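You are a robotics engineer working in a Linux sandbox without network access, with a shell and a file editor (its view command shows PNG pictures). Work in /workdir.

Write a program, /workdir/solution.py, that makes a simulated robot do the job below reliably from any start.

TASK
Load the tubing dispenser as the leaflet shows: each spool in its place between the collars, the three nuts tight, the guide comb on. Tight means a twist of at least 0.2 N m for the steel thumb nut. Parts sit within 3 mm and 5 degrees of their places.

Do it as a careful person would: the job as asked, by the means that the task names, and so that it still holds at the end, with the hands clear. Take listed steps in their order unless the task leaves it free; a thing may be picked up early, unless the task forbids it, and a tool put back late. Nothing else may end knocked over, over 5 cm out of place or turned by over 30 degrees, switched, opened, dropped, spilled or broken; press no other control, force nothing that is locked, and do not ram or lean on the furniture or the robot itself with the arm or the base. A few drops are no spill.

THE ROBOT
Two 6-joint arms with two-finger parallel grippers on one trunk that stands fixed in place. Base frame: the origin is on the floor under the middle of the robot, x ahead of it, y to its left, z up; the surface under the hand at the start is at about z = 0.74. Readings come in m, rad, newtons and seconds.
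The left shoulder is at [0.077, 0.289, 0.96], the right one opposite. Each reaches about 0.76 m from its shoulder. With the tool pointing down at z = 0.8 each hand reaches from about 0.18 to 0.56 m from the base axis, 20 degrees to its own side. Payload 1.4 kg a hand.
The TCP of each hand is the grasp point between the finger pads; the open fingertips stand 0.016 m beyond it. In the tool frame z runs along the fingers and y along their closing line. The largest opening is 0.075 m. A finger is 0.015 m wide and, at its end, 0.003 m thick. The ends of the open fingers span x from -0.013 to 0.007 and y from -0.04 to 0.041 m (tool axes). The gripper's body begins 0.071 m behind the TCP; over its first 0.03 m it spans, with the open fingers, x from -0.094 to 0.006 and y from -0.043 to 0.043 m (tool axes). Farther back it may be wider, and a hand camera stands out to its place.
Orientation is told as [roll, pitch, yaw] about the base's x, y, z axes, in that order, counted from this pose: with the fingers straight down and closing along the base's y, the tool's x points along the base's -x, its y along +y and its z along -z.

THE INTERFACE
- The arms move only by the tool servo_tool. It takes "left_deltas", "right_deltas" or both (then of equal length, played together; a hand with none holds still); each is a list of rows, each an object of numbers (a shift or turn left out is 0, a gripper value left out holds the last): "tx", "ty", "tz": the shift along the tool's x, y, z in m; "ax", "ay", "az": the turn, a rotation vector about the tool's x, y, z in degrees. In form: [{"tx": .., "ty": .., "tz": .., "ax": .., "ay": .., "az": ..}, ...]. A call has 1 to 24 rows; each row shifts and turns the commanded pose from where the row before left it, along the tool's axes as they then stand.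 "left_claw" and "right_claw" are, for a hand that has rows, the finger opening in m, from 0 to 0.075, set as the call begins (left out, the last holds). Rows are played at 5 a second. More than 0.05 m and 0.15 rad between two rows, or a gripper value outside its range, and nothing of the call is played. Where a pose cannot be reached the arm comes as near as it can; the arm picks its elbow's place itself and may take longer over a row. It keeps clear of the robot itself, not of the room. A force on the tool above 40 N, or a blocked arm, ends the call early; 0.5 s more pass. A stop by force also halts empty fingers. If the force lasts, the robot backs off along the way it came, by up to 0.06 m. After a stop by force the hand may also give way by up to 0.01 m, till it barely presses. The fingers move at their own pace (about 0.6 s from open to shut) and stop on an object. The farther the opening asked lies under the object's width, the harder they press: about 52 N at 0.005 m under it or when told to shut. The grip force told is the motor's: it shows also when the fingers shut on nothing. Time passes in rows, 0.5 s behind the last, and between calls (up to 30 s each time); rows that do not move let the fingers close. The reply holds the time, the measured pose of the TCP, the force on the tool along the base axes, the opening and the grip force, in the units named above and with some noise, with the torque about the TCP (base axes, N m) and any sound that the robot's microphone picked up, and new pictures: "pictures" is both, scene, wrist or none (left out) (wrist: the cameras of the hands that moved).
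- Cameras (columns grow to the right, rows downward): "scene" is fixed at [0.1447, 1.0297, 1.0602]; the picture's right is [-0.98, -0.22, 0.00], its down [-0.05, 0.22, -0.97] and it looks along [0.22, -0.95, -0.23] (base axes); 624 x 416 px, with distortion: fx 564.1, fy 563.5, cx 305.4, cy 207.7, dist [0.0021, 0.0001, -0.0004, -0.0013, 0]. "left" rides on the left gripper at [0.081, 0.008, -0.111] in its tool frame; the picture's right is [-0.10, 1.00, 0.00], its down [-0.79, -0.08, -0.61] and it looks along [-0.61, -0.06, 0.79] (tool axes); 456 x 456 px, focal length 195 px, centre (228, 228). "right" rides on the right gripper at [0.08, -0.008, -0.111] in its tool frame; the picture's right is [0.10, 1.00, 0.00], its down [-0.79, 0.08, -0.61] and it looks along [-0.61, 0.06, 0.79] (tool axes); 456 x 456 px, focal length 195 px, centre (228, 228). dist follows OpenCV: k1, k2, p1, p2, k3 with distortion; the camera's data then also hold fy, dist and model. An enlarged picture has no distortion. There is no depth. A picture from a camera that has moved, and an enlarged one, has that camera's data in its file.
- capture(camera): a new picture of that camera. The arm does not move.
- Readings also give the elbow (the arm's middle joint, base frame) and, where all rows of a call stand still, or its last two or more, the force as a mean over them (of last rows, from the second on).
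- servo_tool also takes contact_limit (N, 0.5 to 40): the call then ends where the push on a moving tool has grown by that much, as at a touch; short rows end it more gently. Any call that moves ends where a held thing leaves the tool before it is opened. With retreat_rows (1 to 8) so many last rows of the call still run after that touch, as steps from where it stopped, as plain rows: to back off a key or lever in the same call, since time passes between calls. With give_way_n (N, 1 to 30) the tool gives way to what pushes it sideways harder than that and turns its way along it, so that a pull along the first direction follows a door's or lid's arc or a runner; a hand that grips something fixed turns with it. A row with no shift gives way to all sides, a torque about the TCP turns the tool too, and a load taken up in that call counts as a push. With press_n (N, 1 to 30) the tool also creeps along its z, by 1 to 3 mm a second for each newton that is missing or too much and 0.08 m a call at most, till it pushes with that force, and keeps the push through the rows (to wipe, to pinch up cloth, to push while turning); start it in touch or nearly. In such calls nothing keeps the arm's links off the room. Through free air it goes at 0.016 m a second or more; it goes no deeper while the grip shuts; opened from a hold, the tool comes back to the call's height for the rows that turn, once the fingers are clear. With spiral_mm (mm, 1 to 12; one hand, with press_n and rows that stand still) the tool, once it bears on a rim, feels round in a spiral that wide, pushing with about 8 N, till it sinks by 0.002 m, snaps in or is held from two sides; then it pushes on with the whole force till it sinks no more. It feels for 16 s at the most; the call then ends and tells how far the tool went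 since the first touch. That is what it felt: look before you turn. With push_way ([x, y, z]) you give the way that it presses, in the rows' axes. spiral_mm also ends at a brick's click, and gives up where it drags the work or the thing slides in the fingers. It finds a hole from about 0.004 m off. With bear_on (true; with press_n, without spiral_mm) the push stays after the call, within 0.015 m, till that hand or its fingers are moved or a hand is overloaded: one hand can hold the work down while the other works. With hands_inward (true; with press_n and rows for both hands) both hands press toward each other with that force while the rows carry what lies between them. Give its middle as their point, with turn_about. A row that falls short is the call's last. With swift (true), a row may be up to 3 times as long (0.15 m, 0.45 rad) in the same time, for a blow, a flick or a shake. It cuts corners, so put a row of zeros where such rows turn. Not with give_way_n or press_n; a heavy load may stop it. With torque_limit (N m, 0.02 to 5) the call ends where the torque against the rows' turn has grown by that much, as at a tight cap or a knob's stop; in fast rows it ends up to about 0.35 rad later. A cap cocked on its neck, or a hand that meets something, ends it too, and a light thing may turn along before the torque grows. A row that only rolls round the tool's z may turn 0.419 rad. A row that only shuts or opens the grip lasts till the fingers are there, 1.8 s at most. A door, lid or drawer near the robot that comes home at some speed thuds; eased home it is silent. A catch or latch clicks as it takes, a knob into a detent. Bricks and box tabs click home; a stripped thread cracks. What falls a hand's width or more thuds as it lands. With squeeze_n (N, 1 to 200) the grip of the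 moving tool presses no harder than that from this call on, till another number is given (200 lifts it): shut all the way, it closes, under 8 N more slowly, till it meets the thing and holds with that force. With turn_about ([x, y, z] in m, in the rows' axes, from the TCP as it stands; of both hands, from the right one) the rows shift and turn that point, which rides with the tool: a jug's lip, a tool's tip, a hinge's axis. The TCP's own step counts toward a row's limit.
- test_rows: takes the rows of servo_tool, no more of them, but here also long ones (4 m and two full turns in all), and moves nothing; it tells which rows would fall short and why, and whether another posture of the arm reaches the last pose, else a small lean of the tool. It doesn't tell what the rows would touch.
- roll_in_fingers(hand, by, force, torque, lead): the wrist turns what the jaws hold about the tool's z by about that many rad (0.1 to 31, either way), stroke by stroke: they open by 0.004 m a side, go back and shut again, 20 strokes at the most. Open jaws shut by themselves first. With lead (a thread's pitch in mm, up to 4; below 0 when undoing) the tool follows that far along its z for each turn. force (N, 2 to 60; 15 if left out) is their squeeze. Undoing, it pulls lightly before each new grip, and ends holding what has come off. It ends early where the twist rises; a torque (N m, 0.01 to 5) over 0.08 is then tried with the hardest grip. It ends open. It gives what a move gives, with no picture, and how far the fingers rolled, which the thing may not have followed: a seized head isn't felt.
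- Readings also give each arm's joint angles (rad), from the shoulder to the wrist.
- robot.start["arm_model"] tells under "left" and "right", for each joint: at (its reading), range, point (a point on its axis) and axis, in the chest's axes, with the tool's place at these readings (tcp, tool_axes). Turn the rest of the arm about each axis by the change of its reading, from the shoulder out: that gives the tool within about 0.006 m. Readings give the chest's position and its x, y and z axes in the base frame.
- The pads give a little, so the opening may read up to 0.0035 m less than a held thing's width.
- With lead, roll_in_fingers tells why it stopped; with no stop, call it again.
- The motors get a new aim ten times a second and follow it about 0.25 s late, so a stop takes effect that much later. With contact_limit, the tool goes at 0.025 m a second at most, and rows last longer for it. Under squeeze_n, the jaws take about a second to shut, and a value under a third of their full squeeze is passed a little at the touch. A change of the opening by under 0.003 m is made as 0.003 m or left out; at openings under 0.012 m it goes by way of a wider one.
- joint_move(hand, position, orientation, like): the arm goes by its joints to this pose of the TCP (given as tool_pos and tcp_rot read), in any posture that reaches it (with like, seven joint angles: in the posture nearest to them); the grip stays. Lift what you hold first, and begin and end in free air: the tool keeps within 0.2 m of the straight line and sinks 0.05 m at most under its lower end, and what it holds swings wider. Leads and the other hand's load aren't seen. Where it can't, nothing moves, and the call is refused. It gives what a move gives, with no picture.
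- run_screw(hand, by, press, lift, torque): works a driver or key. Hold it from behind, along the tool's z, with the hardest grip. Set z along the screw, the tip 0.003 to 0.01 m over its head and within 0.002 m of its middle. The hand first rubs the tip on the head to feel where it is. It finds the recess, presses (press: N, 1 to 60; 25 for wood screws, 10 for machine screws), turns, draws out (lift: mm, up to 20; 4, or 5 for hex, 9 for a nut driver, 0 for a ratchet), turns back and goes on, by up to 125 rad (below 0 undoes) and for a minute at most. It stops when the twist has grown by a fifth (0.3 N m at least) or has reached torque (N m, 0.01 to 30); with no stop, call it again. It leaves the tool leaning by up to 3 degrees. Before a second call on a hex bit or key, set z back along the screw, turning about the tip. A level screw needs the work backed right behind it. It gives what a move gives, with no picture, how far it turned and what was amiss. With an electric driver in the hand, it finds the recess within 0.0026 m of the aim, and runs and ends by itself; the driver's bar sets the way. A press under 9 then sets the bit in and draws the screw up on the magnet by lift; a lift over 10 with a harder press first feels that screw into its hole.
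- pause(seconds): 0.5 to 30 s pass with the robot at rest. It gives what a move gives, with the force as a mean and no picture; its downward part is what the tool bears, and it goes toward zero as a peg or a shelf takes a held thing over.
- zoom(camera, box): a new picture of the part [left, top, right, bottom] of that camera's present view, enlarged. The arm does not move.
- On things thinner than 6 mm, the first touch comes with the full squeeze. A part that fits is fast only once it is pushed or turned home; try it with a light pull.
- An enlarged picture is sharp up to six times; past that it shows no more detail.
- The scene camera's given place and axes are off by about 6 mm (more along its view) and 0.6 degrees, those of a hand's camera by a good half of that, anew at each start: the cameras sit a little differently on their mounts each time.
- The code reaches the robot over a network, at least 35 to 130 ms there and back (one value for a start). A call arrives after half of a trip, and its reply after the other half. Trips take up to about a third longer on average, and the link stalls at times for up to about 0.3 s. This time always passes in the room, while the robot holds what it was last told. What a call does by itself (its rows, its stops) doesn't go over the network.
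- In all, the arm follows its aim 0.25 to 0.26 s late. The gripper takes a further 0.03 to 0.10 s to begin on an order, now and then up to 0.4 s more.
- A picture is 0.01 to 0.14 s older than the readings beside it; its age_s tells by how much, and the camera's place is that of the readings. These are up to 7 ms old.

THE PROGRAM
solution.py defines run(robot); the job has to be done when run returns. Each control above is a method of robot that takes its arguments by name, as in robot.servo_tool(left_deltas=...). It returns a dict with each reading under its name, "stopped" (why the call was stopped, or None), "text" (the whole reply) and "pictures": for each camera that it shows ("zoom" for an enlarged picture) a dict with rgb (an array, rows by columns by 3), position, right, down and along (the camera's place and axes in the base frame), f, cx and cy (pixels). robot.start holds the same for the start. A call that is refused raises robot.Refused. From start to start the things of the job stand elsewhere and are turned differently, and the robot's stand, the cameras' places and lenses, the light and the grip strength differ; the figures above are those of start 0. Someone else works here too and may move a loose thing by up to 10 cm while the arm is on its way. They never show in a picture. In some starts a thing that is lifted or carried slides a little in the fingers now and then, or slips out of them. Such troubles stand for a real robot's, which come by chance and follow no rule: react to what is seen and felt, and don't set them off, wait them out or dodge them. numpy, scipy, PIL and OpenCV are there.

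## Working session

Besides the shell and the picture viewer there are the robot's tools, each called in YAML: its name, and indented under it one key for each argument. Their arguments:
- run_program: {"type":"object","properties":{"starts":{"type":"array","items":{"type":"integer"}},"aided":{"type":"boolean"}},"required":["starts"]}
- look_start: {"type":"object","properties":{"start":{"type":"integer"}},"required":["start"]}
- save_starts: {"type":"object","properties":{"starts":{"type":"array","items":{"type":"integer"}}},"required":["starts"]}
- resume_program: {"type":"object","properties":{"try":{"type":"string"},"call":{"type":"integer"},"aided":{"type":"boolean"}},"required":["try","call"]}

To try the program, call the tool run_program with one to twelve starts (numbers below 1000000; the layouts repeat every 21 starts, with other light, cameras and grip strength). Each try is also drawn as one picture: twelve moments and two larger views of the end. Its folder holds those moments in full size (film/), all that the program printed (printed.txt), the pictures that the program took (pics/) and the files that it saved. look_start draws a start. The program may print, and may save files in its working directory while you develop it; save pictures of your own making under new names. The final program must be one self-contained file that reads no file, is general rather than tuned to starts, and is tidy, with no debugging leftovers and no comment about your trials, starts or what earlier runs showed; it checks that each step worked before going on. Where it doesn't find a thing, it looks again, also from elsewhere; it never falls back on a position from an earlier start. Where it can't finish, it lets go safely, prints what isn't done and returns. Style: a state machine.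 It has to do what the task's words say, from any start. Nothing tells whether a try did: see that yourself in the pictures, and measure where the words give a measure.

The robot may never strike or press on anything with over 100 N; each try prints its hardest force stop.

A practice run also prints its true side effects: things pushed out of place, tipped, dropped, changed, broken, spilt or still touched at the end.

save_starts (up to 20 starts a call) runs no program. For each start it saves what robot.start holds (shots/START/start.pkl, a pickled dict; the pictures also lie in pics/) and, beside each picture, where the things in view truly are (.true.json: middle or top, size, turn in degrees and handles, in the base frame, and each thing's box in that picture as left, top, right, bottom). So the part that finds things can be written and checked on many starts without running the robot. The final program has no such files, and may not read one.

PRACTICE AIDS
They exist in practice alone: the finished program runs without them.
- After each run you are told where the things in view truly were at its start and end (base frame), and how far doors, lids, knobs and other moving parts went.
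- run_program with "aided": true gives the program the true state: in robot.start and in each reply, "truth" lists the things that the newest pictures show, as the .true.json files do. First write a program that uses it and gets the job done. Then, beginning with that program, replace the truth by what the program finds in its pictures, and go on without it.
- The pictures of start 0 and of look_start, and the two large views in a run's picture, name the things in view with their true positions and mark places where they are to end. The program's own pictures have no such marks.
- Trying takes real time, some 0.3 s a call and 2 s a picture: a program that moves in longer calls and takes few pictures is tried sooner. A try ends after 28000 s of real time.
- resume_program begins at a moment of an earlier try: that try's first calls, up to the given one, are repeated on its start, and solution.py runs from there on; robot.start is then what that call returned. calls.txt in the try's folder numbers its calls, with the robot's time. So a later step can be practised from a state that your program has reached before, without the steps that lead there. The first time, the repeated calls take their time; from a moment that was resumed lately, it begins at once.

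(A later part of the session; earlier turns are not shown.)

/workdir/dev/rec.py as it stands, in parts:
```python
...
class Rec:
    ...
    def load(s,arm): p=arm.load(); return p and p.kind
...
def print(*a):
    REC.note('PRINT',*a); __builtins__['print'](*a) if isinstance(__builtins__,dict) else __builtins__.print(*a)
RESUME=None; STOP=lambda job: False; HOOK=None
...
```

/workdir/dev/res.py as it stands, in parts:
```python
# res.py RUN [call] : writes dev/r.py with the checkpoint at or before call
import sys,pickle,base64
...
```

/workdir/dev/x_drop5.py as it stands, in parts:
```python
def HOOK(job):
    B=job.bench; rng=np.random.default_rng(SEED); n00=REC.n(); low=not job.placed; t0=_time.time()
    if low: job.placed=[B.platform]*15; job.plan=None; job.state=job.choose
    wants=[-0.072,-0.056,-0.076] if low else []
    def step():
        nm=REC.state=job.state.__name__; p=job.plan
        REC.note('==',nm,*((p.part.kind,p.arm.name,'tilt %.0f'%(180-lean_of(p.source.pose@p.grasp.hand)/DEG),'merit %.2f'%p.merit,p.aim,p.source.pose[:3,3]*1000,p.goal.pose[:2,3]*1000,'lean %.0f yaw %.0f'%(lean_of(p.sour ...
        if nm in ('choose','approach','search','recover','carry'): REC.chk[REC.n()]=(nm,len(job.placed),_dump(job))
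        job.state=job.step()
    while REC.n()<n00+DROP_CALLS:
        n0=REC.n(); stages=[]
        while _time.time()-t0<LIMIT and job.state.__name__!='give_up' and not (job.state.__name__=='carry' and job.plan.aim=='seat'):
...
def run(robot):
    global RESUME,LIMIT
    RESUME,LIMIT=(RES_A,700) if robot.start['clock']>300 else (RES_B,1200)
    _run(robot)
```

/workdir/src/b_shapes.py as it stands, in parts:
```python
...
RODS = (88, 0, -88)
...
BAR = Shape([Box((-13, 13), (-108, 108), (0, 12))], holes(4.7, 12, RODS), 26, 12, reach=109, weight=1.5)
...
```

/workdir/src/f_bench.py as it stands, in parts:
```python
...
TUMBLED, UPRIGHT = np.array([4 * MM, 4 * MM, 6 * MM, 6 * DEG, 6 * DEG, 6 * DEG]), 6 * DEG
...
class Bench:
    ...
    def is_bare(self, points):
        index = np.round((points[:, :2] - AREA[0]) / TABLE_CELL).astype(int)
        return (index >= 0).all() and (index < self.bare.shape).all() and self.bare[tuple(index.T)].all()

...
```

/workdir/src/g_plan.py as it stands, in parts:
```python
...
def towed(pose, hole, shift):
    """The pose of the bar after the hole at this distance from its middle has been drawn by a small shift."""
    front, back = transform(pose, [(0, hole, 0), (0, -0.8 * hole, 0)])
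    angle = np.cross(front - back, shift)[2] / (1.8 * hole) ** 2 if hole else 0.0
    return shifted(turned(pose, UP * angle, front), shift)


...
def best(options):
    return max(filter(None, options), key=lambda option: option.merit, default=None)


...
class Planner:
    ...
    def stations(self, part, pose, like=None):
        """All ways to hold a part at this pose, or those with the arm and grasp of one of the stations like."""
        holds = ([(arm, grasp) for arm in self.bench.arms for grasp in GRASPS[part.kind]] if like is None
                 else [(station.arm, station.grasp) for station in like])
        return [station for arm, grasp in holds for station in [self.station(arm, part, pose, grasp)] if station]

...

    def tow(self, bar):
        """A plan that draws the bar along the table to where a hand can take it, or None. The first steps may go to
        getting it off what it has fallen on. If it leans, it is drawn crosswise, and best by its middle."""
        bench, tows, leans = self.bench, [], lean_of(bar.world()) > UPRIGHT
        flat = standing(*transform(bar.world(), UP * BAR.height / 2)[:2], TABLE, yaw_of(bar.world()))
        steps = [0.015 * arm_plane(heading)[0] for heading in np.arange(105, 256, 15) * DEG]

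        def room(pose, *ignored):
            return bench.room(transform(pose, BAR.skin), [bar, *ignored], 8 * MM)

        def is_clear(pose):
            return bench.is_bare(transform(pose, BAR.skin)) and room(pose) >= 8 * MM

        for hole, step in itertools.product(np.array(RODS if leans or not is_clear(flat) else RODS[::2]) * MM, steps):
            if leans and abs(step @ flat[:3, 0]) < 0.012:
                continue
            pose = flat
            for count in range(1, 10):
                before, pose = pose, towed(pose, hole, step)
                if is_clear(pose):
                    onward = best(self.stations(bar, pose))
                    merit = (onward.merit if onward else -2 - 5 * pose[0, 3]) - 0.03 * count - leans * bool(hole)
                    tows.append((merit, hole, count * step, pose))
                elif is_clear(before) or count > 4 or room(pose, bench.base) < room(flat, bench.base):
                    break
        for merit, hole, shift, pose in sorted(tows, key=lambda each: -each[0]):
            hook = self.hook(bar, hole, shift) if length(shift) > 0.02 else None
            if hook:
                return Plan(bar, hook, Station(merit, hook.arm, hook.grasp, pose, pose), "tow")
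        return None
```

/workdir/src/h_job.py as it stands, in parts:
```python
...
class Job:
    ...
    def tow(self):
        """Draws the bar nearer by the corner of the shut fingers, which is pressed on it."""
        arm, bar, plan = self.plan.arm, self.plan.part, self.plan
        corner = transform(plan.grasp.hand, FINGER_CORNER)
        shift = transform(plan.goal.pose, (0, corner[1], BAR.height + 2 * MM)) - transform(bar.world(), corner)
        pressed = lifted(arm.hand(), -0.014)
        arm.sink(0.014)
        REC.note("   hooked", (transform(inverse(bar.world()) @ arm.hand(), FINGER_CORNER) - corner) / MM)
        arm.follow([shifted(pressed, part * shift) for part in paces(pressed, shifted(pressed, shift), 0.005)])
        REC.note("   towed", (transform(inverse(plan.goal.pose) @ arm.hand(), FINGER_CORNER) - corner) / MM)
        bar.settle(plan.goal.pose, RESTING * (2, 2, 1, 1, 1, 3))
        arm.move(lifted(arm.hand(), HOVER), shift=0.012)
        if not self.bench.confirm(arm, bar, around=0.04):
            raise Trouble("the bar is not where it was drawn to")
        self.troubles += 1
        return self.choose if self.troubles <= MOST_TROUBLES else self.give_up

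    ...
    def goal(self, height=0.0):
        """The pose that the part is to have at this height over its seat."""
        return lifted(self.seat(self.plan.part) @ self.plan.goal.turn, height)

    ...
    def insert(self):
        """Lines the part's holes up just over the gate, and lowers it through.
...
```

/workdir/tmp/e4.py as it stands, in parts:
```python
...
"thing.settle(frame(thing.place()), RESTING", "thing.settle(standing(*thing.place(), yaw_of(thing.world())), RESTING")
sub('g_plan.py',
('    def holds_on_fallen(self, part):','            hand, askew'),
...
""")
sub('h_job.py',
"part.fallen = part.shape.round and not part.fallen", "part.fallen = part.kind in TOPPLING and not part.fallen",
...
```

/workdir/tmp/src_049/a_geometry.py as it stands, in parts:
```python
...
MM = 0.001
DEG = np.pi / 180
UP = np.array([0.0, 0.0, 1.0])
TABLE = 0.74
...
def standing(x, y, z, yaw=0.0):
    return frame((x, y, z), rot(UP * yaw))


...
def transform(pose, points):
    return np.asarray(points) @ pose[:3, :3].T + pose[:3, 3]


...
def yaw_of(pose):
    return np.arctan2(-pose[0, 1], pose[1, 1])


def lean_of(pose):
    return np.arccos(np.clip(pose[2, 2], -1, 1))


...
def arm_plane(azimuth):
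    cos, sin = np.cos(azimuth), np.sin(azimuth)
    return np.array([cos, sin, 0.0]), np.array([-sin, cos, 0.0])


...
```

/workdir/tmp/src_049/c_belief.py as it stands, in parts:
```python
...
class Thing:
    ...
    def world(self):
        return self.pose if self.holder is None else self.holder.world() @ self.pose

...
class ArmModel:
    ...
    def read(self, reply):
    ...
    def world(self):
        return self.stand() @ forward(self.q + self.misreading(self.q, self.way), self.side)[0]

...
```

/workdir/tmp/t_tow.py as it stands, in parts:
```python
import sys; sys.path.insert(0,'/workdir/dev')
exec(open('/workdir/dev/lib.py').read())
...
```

View /workdir/tmp/m53.png

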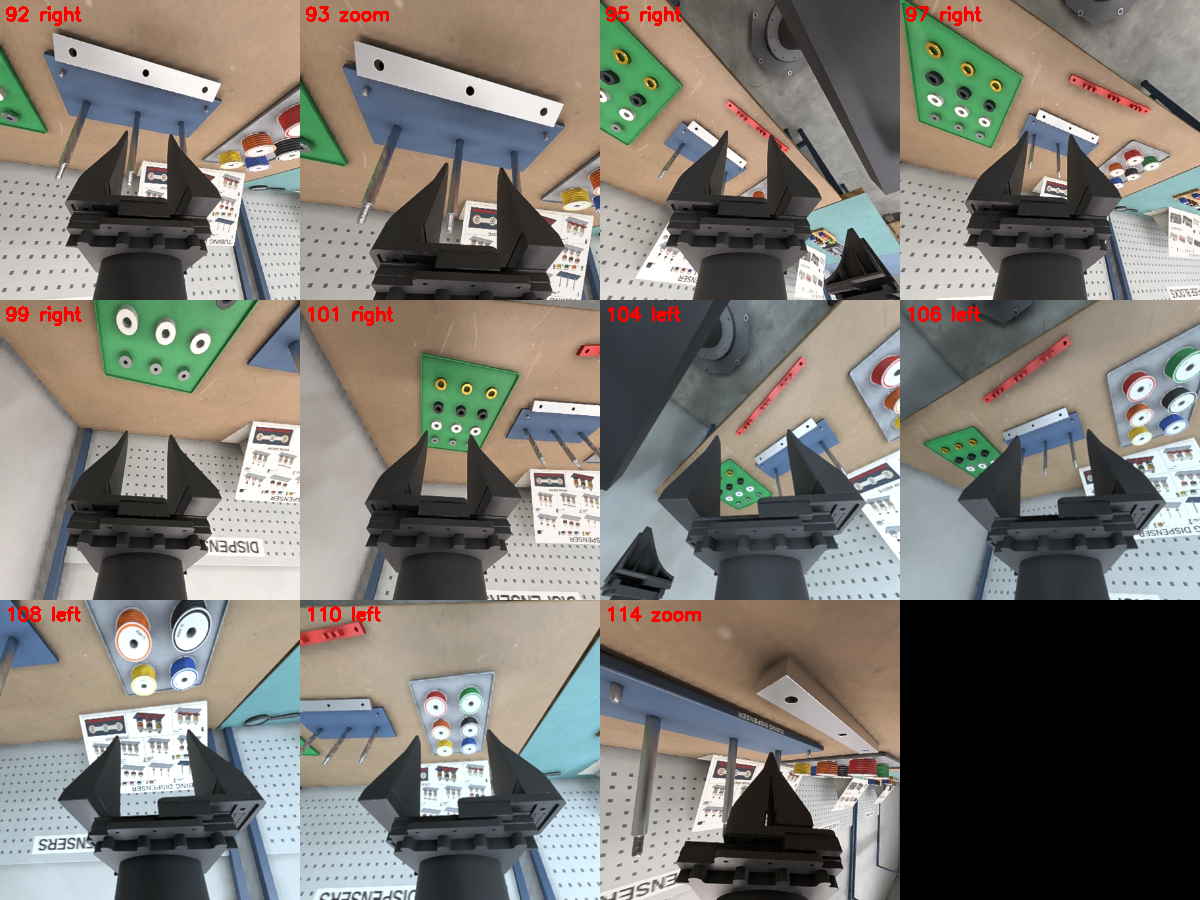

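```bash
cd /workdir && python3 - <<'E'
import sys; sys.path.insert(0,'/workdir/dev'); from ed import sub
sub('g_plan.py',
('    def tow(self, bar):','        for merit, hole, shift, pose in sorted(tows'),
'''    def tow(self, bar):
        """A plan that draws the bar along the table to where a hand can take it, or None.
        One that leans, or has fallen against something, is drawn off crosswise, best by its middle and not too short."""
        bench, tows = self.bench, []
        flat = standing(*transform(bar.world(), UP * BAR.height / 2)[:2], TABLE, yaw_of(bar.world()))

        def room(pose, *ignored):
            return bench.room(transform(pose, BAR.skin), [bar, *ignored], 8 * MM)

        def is_clear(pose):
            return bench.is_bare(transform(pose, BAR.skin)) and room(pose) >= 8 * MM

        caught = lean_of(bar.world()) > UPRIGHT or room(flat) < 8 * MM
        steps = [0.015 * arm_plane(heading)[0] for heading in np.arange(105, 256, 15) * DEG]
        steps = [step for step in steps if not caught or abs(step @ flat[:3, 0]) > 0.0135]
        for hole, step in itertools.product(np.array(RODS if caught else RODS[::2]) * MM, steps):
            pose = flat
            for count in range(1, 10):
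                before, pose = pose, towed(pose, hole, step)
                if is_clear(pose):
                    onward = best(self.stations(bar, pose))
                    merit = (onward.merit if onward else -2 - 5 * pose[0, 3]) - 0.03 * count
                    tows.append((merit - caught * (bool(hole) + (count < 3)), hole, count * step, pose))
                elif is_clear(before) or count > 4 or room(pose, bench.base) < room(flat, bench.base):
                    break
''')
sub('h_job.py',
'shift = transform(plan.goal.pose, (0, corner[1], BAR.height + 2 * MM)) - transform(bar.world(), corner)','shift = (transform(plan.goal.pose, (0, corner[1], 0)) - transform(bar.world(), corner)) * (1, 1, 0)')
import pickle,base64
A=pickle.load(open('runs/051_start116/chk.pkl','rb')); B=pickle.load(open('runs/053_start116/chk.pkl','rb')); print(B[149][:2])
open('dev/r.py','w').write('RES_A=(478,%r)\nRES_B=(149,%r)\n'%(base64.b64encode(A[478][2]).decode(),base64.b64encode(B[149][2]).decode()))
s=open('dev/x_drop5.py').read()
s=s.replace("low=not job.placed;","low=RESUME is RES_B; B.misleading.clear();").replace("    if low: job.placed=[B.platform]*15; job.plan=None; job.state=job.choose\n","").replace("[-0.072,-0.056,-0.076]","[-0.072]")
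s=s.replace("(RES_A,700) if robot.start['clock']>300 else (RES_B,1200)","(RES_A,420) if robot.start['clock']>600 else (RES_B,480)")
open('dev/x_drop5.py','w').write(s)
E
grep -E "^(478) " runs/051_start116/calls.txt; grep -E "^(149) " runs/053_start116/calls.txt; dev/build.sh dev/rec.py dev/r.py dev/x_drop5.py
```

```text
('carry', 15)
478 833.0 s zoom
149 339.3 s zoom
2357 solution.py
```

resume_program:
  try: "051_start116"
  call: 478

```text
start 116: the program ran to its end; ended at 980 s after 56 calls; force stops 0; side effects: td bar is still touched; picture: runs/054_start116/film.png
truly, at the start (base frame, m): brass foot collar middle [0.437, -0.207, 0.75], turned -96.0 degrees; brass foot collar middle [0.431, -0.269, 0.75], turned -96.0 degrees; brass foot collar middle [0.425, -0.331, 0.75], turned -96.0 degrees; black tubing spool middle [0.541, 0.392, 0.762], turned -15.0 degrees; red tubing spool middle [0.46, 0.297, 0.762], turned -175.0 degrees; blue tubing spool middle [0.629, 0.399, 0.762], turned 25.0 degrees; black spacer middle [0.499, -0.213, 0.753], turned -96.0 degrees; black spacer middle [0.493, -0.275, 0.753], turned -96.0 degrees; black spacer middle [0.487, -0.337, 0.753], turned -96.0 degrees; yellow tubing spool middle [0.636, 0.311, 0.762], turned -95.0 degrees; green tubing spool middle [0.453, 0.385, 0.762], turned -55.0 degrees; orange tubing spool middle [0.548, 0.304, 0.762], turned -135.0 degrees; white brake collar middle [0.561, -0.219, 0.75], turned -96.0 degrees; white brake collar middle [0.555, -0.281, 0.75], turned -96.0 degrees; white brake collar middle [0.548, -0.343, 0.75], turned -96.0 degrees; top bar middle [0.425, -0.023, 0.746], turned -80.0 degrees
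truly, at the end (base frame, m): brass foot collar middle [0.54, 0.108, 0.758], turned -64.0 degrees; brass foot collar middle [0.539, 0.02, 0.758], turned -74.0 degrees; brass foot collar middle [0.54, -0.068, 0.758], turned -65.0 degrees; black tubing spool middle [0.541, 0.108, 0.782], turned -48.0 degrees; red tubing spool middle [0.54, 0.02, 0.782], turned 155.0 degrees; blue tubing spool middle [0.541, -0.068, 0.782], turned 5.0 degrees; black spacer middle [0.54, 0.108, 0.809], turned -67.0 degrees; black spacer middle [0.54, 0.02, 0.809], turned -65.0 degrees; black spacer middle [0.54, -0.068, 0.809], turned -64.0 degrees; yellow tubing spool middle [0.539, 0.108, 0.836], turned -122.0 degrees; green tubing spool middle [0.54, 0.02, 0.836], turned -97.0 degrees; orange tubing spool middle [0.541, -0.068, 0.836], turned -173.0 degrees; white brake collar middle [0.54, 0.108, 0.86], turned -65.0 degrees; white brake collar middle [0.54, 0.02, 0.86], turned -64.0 degrees; white brake collar middle [0.54, -0.068, 0.86], turned -64.0 degrees; top bar middle [0.428, 0.023, 0.775], turned -86.0 degrees
DROP from 478 ok [('tow', 91, [442, 12, 753]), ('seat', 0, [429, 10, 740])] 56
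placed 15 tight 0 calls 534 real 367 s
```

resume_program:
  try: "053_start116"
  call: 149

```text
start 116: the program ran to its end; ended at 505 s after 81 calls; force stops 0; side effects: none; picture: runs/055_start116/film.png
truly, at the start (base frame, m): brass foot collar middle [0.437, -0.207, 0.75], turned -96.0 degrees; brass foot collar middle [0.431, -0.269, 0.75], turned -96.0 degrees; brass foot collar middle [0.425, -0.331, 0.75], turned -96.0 degrees; black tubing spool middle [0.541, 0.392, 0.762], turned -15.0 degrees; red tubing spool middle [0.46, 0.297, 0.762], turned -175.0 degrees; blue tubing spool middle [0.629, 0.399, 0.762], turned 25.0 degrees; black spacer middle [0.499, -0.213, 0.753], turned -96.0 degrees; black spacer middle [0.493, -0.275, 0.753], turned -96.0 degrees; black spacer middle [0.487, -0.337, 0.753], turned -96.0 degrees; yellow tubing spool middle [0.636, 0.311, 0.762], turned -95.0 degrees; green tubing spool middle [0.453, 0.385, 0.762], turned -55.0 degrees; orange tubing spool middle [0.548, 0.304, 0.762], turned -135.0 degrees; white brake collar middle [0.561, -0.219, 0.75], turned -96.0 degrees; white brake collar middle [0.555, -0.281, 0.75], turned -96.0 degrees; white brake collar middle [0.548, -0.343, 0.75], turned -96.0 degrees; top bar middle [0.425, -0.023, 0.746], turned -80.0 degrees
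truly, at the end (base frame, m): brass foot collar middle [0.437, -0.207, 0.75], turned -96.0 degrees; brass foot collar middle [0.431, -0.269, 0.75], turned -96.0 degrees; brass foot collar middle [0.425, -0.331, 0.75], turned -96.0 degrees; black tubing spool middle [0.541, 0.392, 0.762], turned -15.0 degrees; red tubing spool middle [0.46, 0.297, 0.762], turned -175.0 degrees; blue tubing spool middle [0.629, 0.399, 0.762], turned 25.0 degrees; yellow tubing spool middle [0.636, 0.311, 0.762], turned -95.0 degrees; green tubing spool middle [0.453, 0.385, 0.762], turned -55.0 degrees; orange tubing spool middle [0.548, 0.304, 0.762], turned -135.0 degrees; white brake collar middle [0.561, -0.219, 0.75], turned -96.0 degrees; white brake collar middle [0.555, -0.281, 0.75], turned -96.0 degrees; top bar middle [0.433, 0.035, 0.746], turned -88.0 degrees; tube guide comb middle [0.33, 0.06, 0.755], turned -84.0 degrees; steel thumb nut middle [0.622, -0.225, 0.751], turned -96.0 degrees; steel thumb nut middle [0.616, -0.287, 0.751], turned -96.0 degrees; steel thumb nut middle [0.61, -0.349, 0.751], turned -96.0 degrees
DROP from 149 ok [] 0
DROPPED at 152 [468.   7. 761.] base [541.   5. 740.]
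Trouble in tow, with 15 parts on: the bar is not where it was drawn to.
DROP from 152 FAILED [('tow', 29, [465, 8, 746]), ('tow', 35, [468, 11, 748])] 78
placed 15 tight 0 calls 230 real 347 s
```

```bash
cd /workdir; cp tmp/final_049.py solution.py; for r in 054 055; do grep -v "   way\|   fit\| lie " runs/${r}_start116/notes.txt | cut -c1-140 | head -40; echo -----; done
```

```text
[478] == choose
[478] == choose_righting
[496] == approach bar left tilt 43 merit 0.87 tow [442.2  11.7 752.6] [404.8   0.3] lean 91 yaw 3 at 4
[499]    confirm bar [74.3]
[501]    confirm bar [68.4]
[502]    land [-0.6 -0.4] high [-0.5]
[502] == tow
[503]    hooked [ 3.2 -4.7  8.5]
[504]    towed [15.4  0.7  6.8]
[506]    confirm bar [74.6]
[506] == choose
[506] == choose_righting
[506] == choose
[524] == approach bar right tilt 48 merit -0.07 seat [429.4   9.9 740.1] [540.3   2.3] lean 0 yaw 3 at -66
[528]    confirm bar [84.1]
[530]    confirm bar [93.2]
[531]    land [1.4 0.9] high [-2.4]
[531] == pick
[534]    confirm bar [92.6]
[534]    slid 1 [0.2 0.1]
[534] PRINT DROP from 478 ok [('tow', 91, [442, 12, 753]), ('seat', 0, [429, 10, 740])] 56
-----
[149] PRINT DROP from 149 ok [] 0
[152] PRINT DROPPED at 152 [468.   7. 761.] base [541.   5. 740.]
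[152] == recover
[153] == search
[160] == choose
[160] == choose_righting
[178] == approach bar right tilt 49 merit 0.88 tow [465.1   8.2 746.2] [418.7  19.9] lean 29 yaw -1 at -5
[182]    confirm bar [82.5]
[184]    confirm bar [79.6]
[185]    land [2.5 1.2] high [-2.5]
[187]    land [-1.5 -1.9] high [1.7]
[189]    land [1.1 1.1] high [-1.7]
[189] == tow
[190]    hooked [-0.5  1.9 -4.7]
[191]    towed [ -1.6  -0.3 -12.2]
[193]    confirm bar [30.2 26.9]
[193] PRINT Trouble in tow, with 15 parts on: the bar is not where it was drawn to.
[193] == recover
[194] == search
[202] == choose
[202] == choose_righting
[219] == approach bar right tilt 49 merit 0.86 tow [467.6  11.  747.6] [420.7  22.7] lean 35 yaw -1 at -7
[223]    confirm bar [88.3]
[225]    confirm bar [80.7]
[226]    land [-0.1  0.6] high [-1.2]
[226] == tow
[227]    hooked [-2.2  2.5 -4.3]
[228]    towed [10.4  2.9 -1.6]
[230]    confirm bar [78.]
[230] PRINT DROP from 152 FAILED [('tow', 29, [465, 8, 746]), ('tow', 35, [468, 11, 748])] 78
-----
```

```bash
cd /workdir && python3 dev/final.py && cp solution.py tmp/final_056.py && rm -rf tmp/src_056 && cp -r src tmp/src_056 && diff tmp/final_049.py solution.py | grep '^>' | cut -c1-170; awk 'length>135' solution.py | wc -l; grep -c "REC" solution.py
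```

```text
unused arg outlines eye
unused global _
unused global _
undefined set()
2221 lines; longest 126 ; over 130: []
> LONG_LIES = {"comb": [frame((-6 * MM * side, 0, 8 * MM * abs(side)), rot((0, side * np.pi / 2, 0))) for side in (0, -1, 1)],
>              "bar": [BAR.resting(UP * level * MM, rot((0, roll * DEG, 0)))
>                      for level, roll in ((0, 0), (PLATE_TOP, 0), (0, -20), (0, 20), (0, -40), (0, 40), (0, 90))]}
>     if thing.kind in LONG_LIES:
>         return [pose[:3, 3] for _, pose in long_candidates(view, thing.kind)]
>     if thing.kind in LONG_LIES:
>         return [pose @ lie for _, pose in long_candidates(view, thing.kind)[:1] for lie in LONG_LIES[thing.kind]]
>                 if lean_of(thing.world()) < UPRIGHT and thing.kind != "bar":
>     angle = np.cross(front - back, shift)[2] / (1.8 * hole) ** 2 if hole else 0.0
>     return shifted(turned(pose, UP * angle, front), shift)
>         """The best station for a shut hand to set its corner in this hole of the bar and draw it by shift, or None.
>         On a bar that lies on its side, the corner is set on the narrow face, and so tips it over."""
>         face = np.array([np.sign(pose[2, 0]), 0, 0]) if abs(pose[2, 0]) > pose[2, 2] else UP
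>         point = (0, hole, BAR.height / 2) + face * (np.array([BAR.width, 0, BAR.height]) / 2 + 2 * MM)
>             axes = pose[:3, :3].T @ hand_axes(arm.bearing(transform(pose, point)) + turn * DEG, tilt * DEG)
>             grasp = Grasp(frame(point - axes @ FINGER_CORNER, axes), 0.0)
>             merit = self.ease(arm, pose, grasp) if face @ axes[:, 0] < -0.35 else None
>         """A plan that draws the bar along the table to where a hand can take it, or None.
>         One that leans, or has fallen against something, is drawn off crosswise, best by its middle and not too short."""
>         bench, tows = self.bench, []
>         flat = standing(*transform(bar.world(), UP * BAR.height / 2)[:2], TABLE, yaw_of(bar.world()))
> 
>         def room(pose, *ignored):
>             return bench.room(transform(pose, BAR.skin), [bar, *ignored], 8 * MM)
> 
>         def is_clear(pose):
>             return bench.is_bare(transform(pose, BAR.skin)) and room(pose) >= 8 * MM
> 
>         caught = lean_of(bar.world()) > UPRIGHT or room(flat) < 8 * MM
>         steps = [0.015 * arm_plane(heading)[0] for heading in np.arange(105, 256, 15) * DEG]
>         steps = [step for step in steps if not caught or abs(step @ flat[:3, 0]) > 0.0135]
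>         for hole, step in itertools.product(np.array(RODS if caught else RODS[::2]) * MM, steps):
>             pose = flat
>             for count in range(1, 10):
>                 before, pose = pose, towed(pose, hole, step)
>                 if is_clear(pose):
>                     onward = best(self.stations(bar, pose))
>                     merit = (onward.merit if onward else -2 - 5 * pose[0, 3]) - 0.03 * count
>                     tows.append((merit - caught * (bool(hole) + (count < 3)), hole, count * step, pose))
>                 elif is_clear(before) or count > 4 or room(pose, bench.base) < room(flat, bench.base):
>             part.fallen = part is not bench.base and not part.fallen
>             part.fallen = part.fallen or part.holder is not None
>                 self.plan = self.planner.tow(part) if part.kind == "bar" else self.planner.righting(part)
>         least = GOOD_SCORE if part.fallen else CLEAR_SCORE
>         """Draws the bar nearer by the corner of the shut fingers, which is pressed on it."""
>         shift = (transform(plan.goal.pose, (0, corner[1], 0)) - transform(bar.world(), corner)) * (1, 1, 0)
0
0
```

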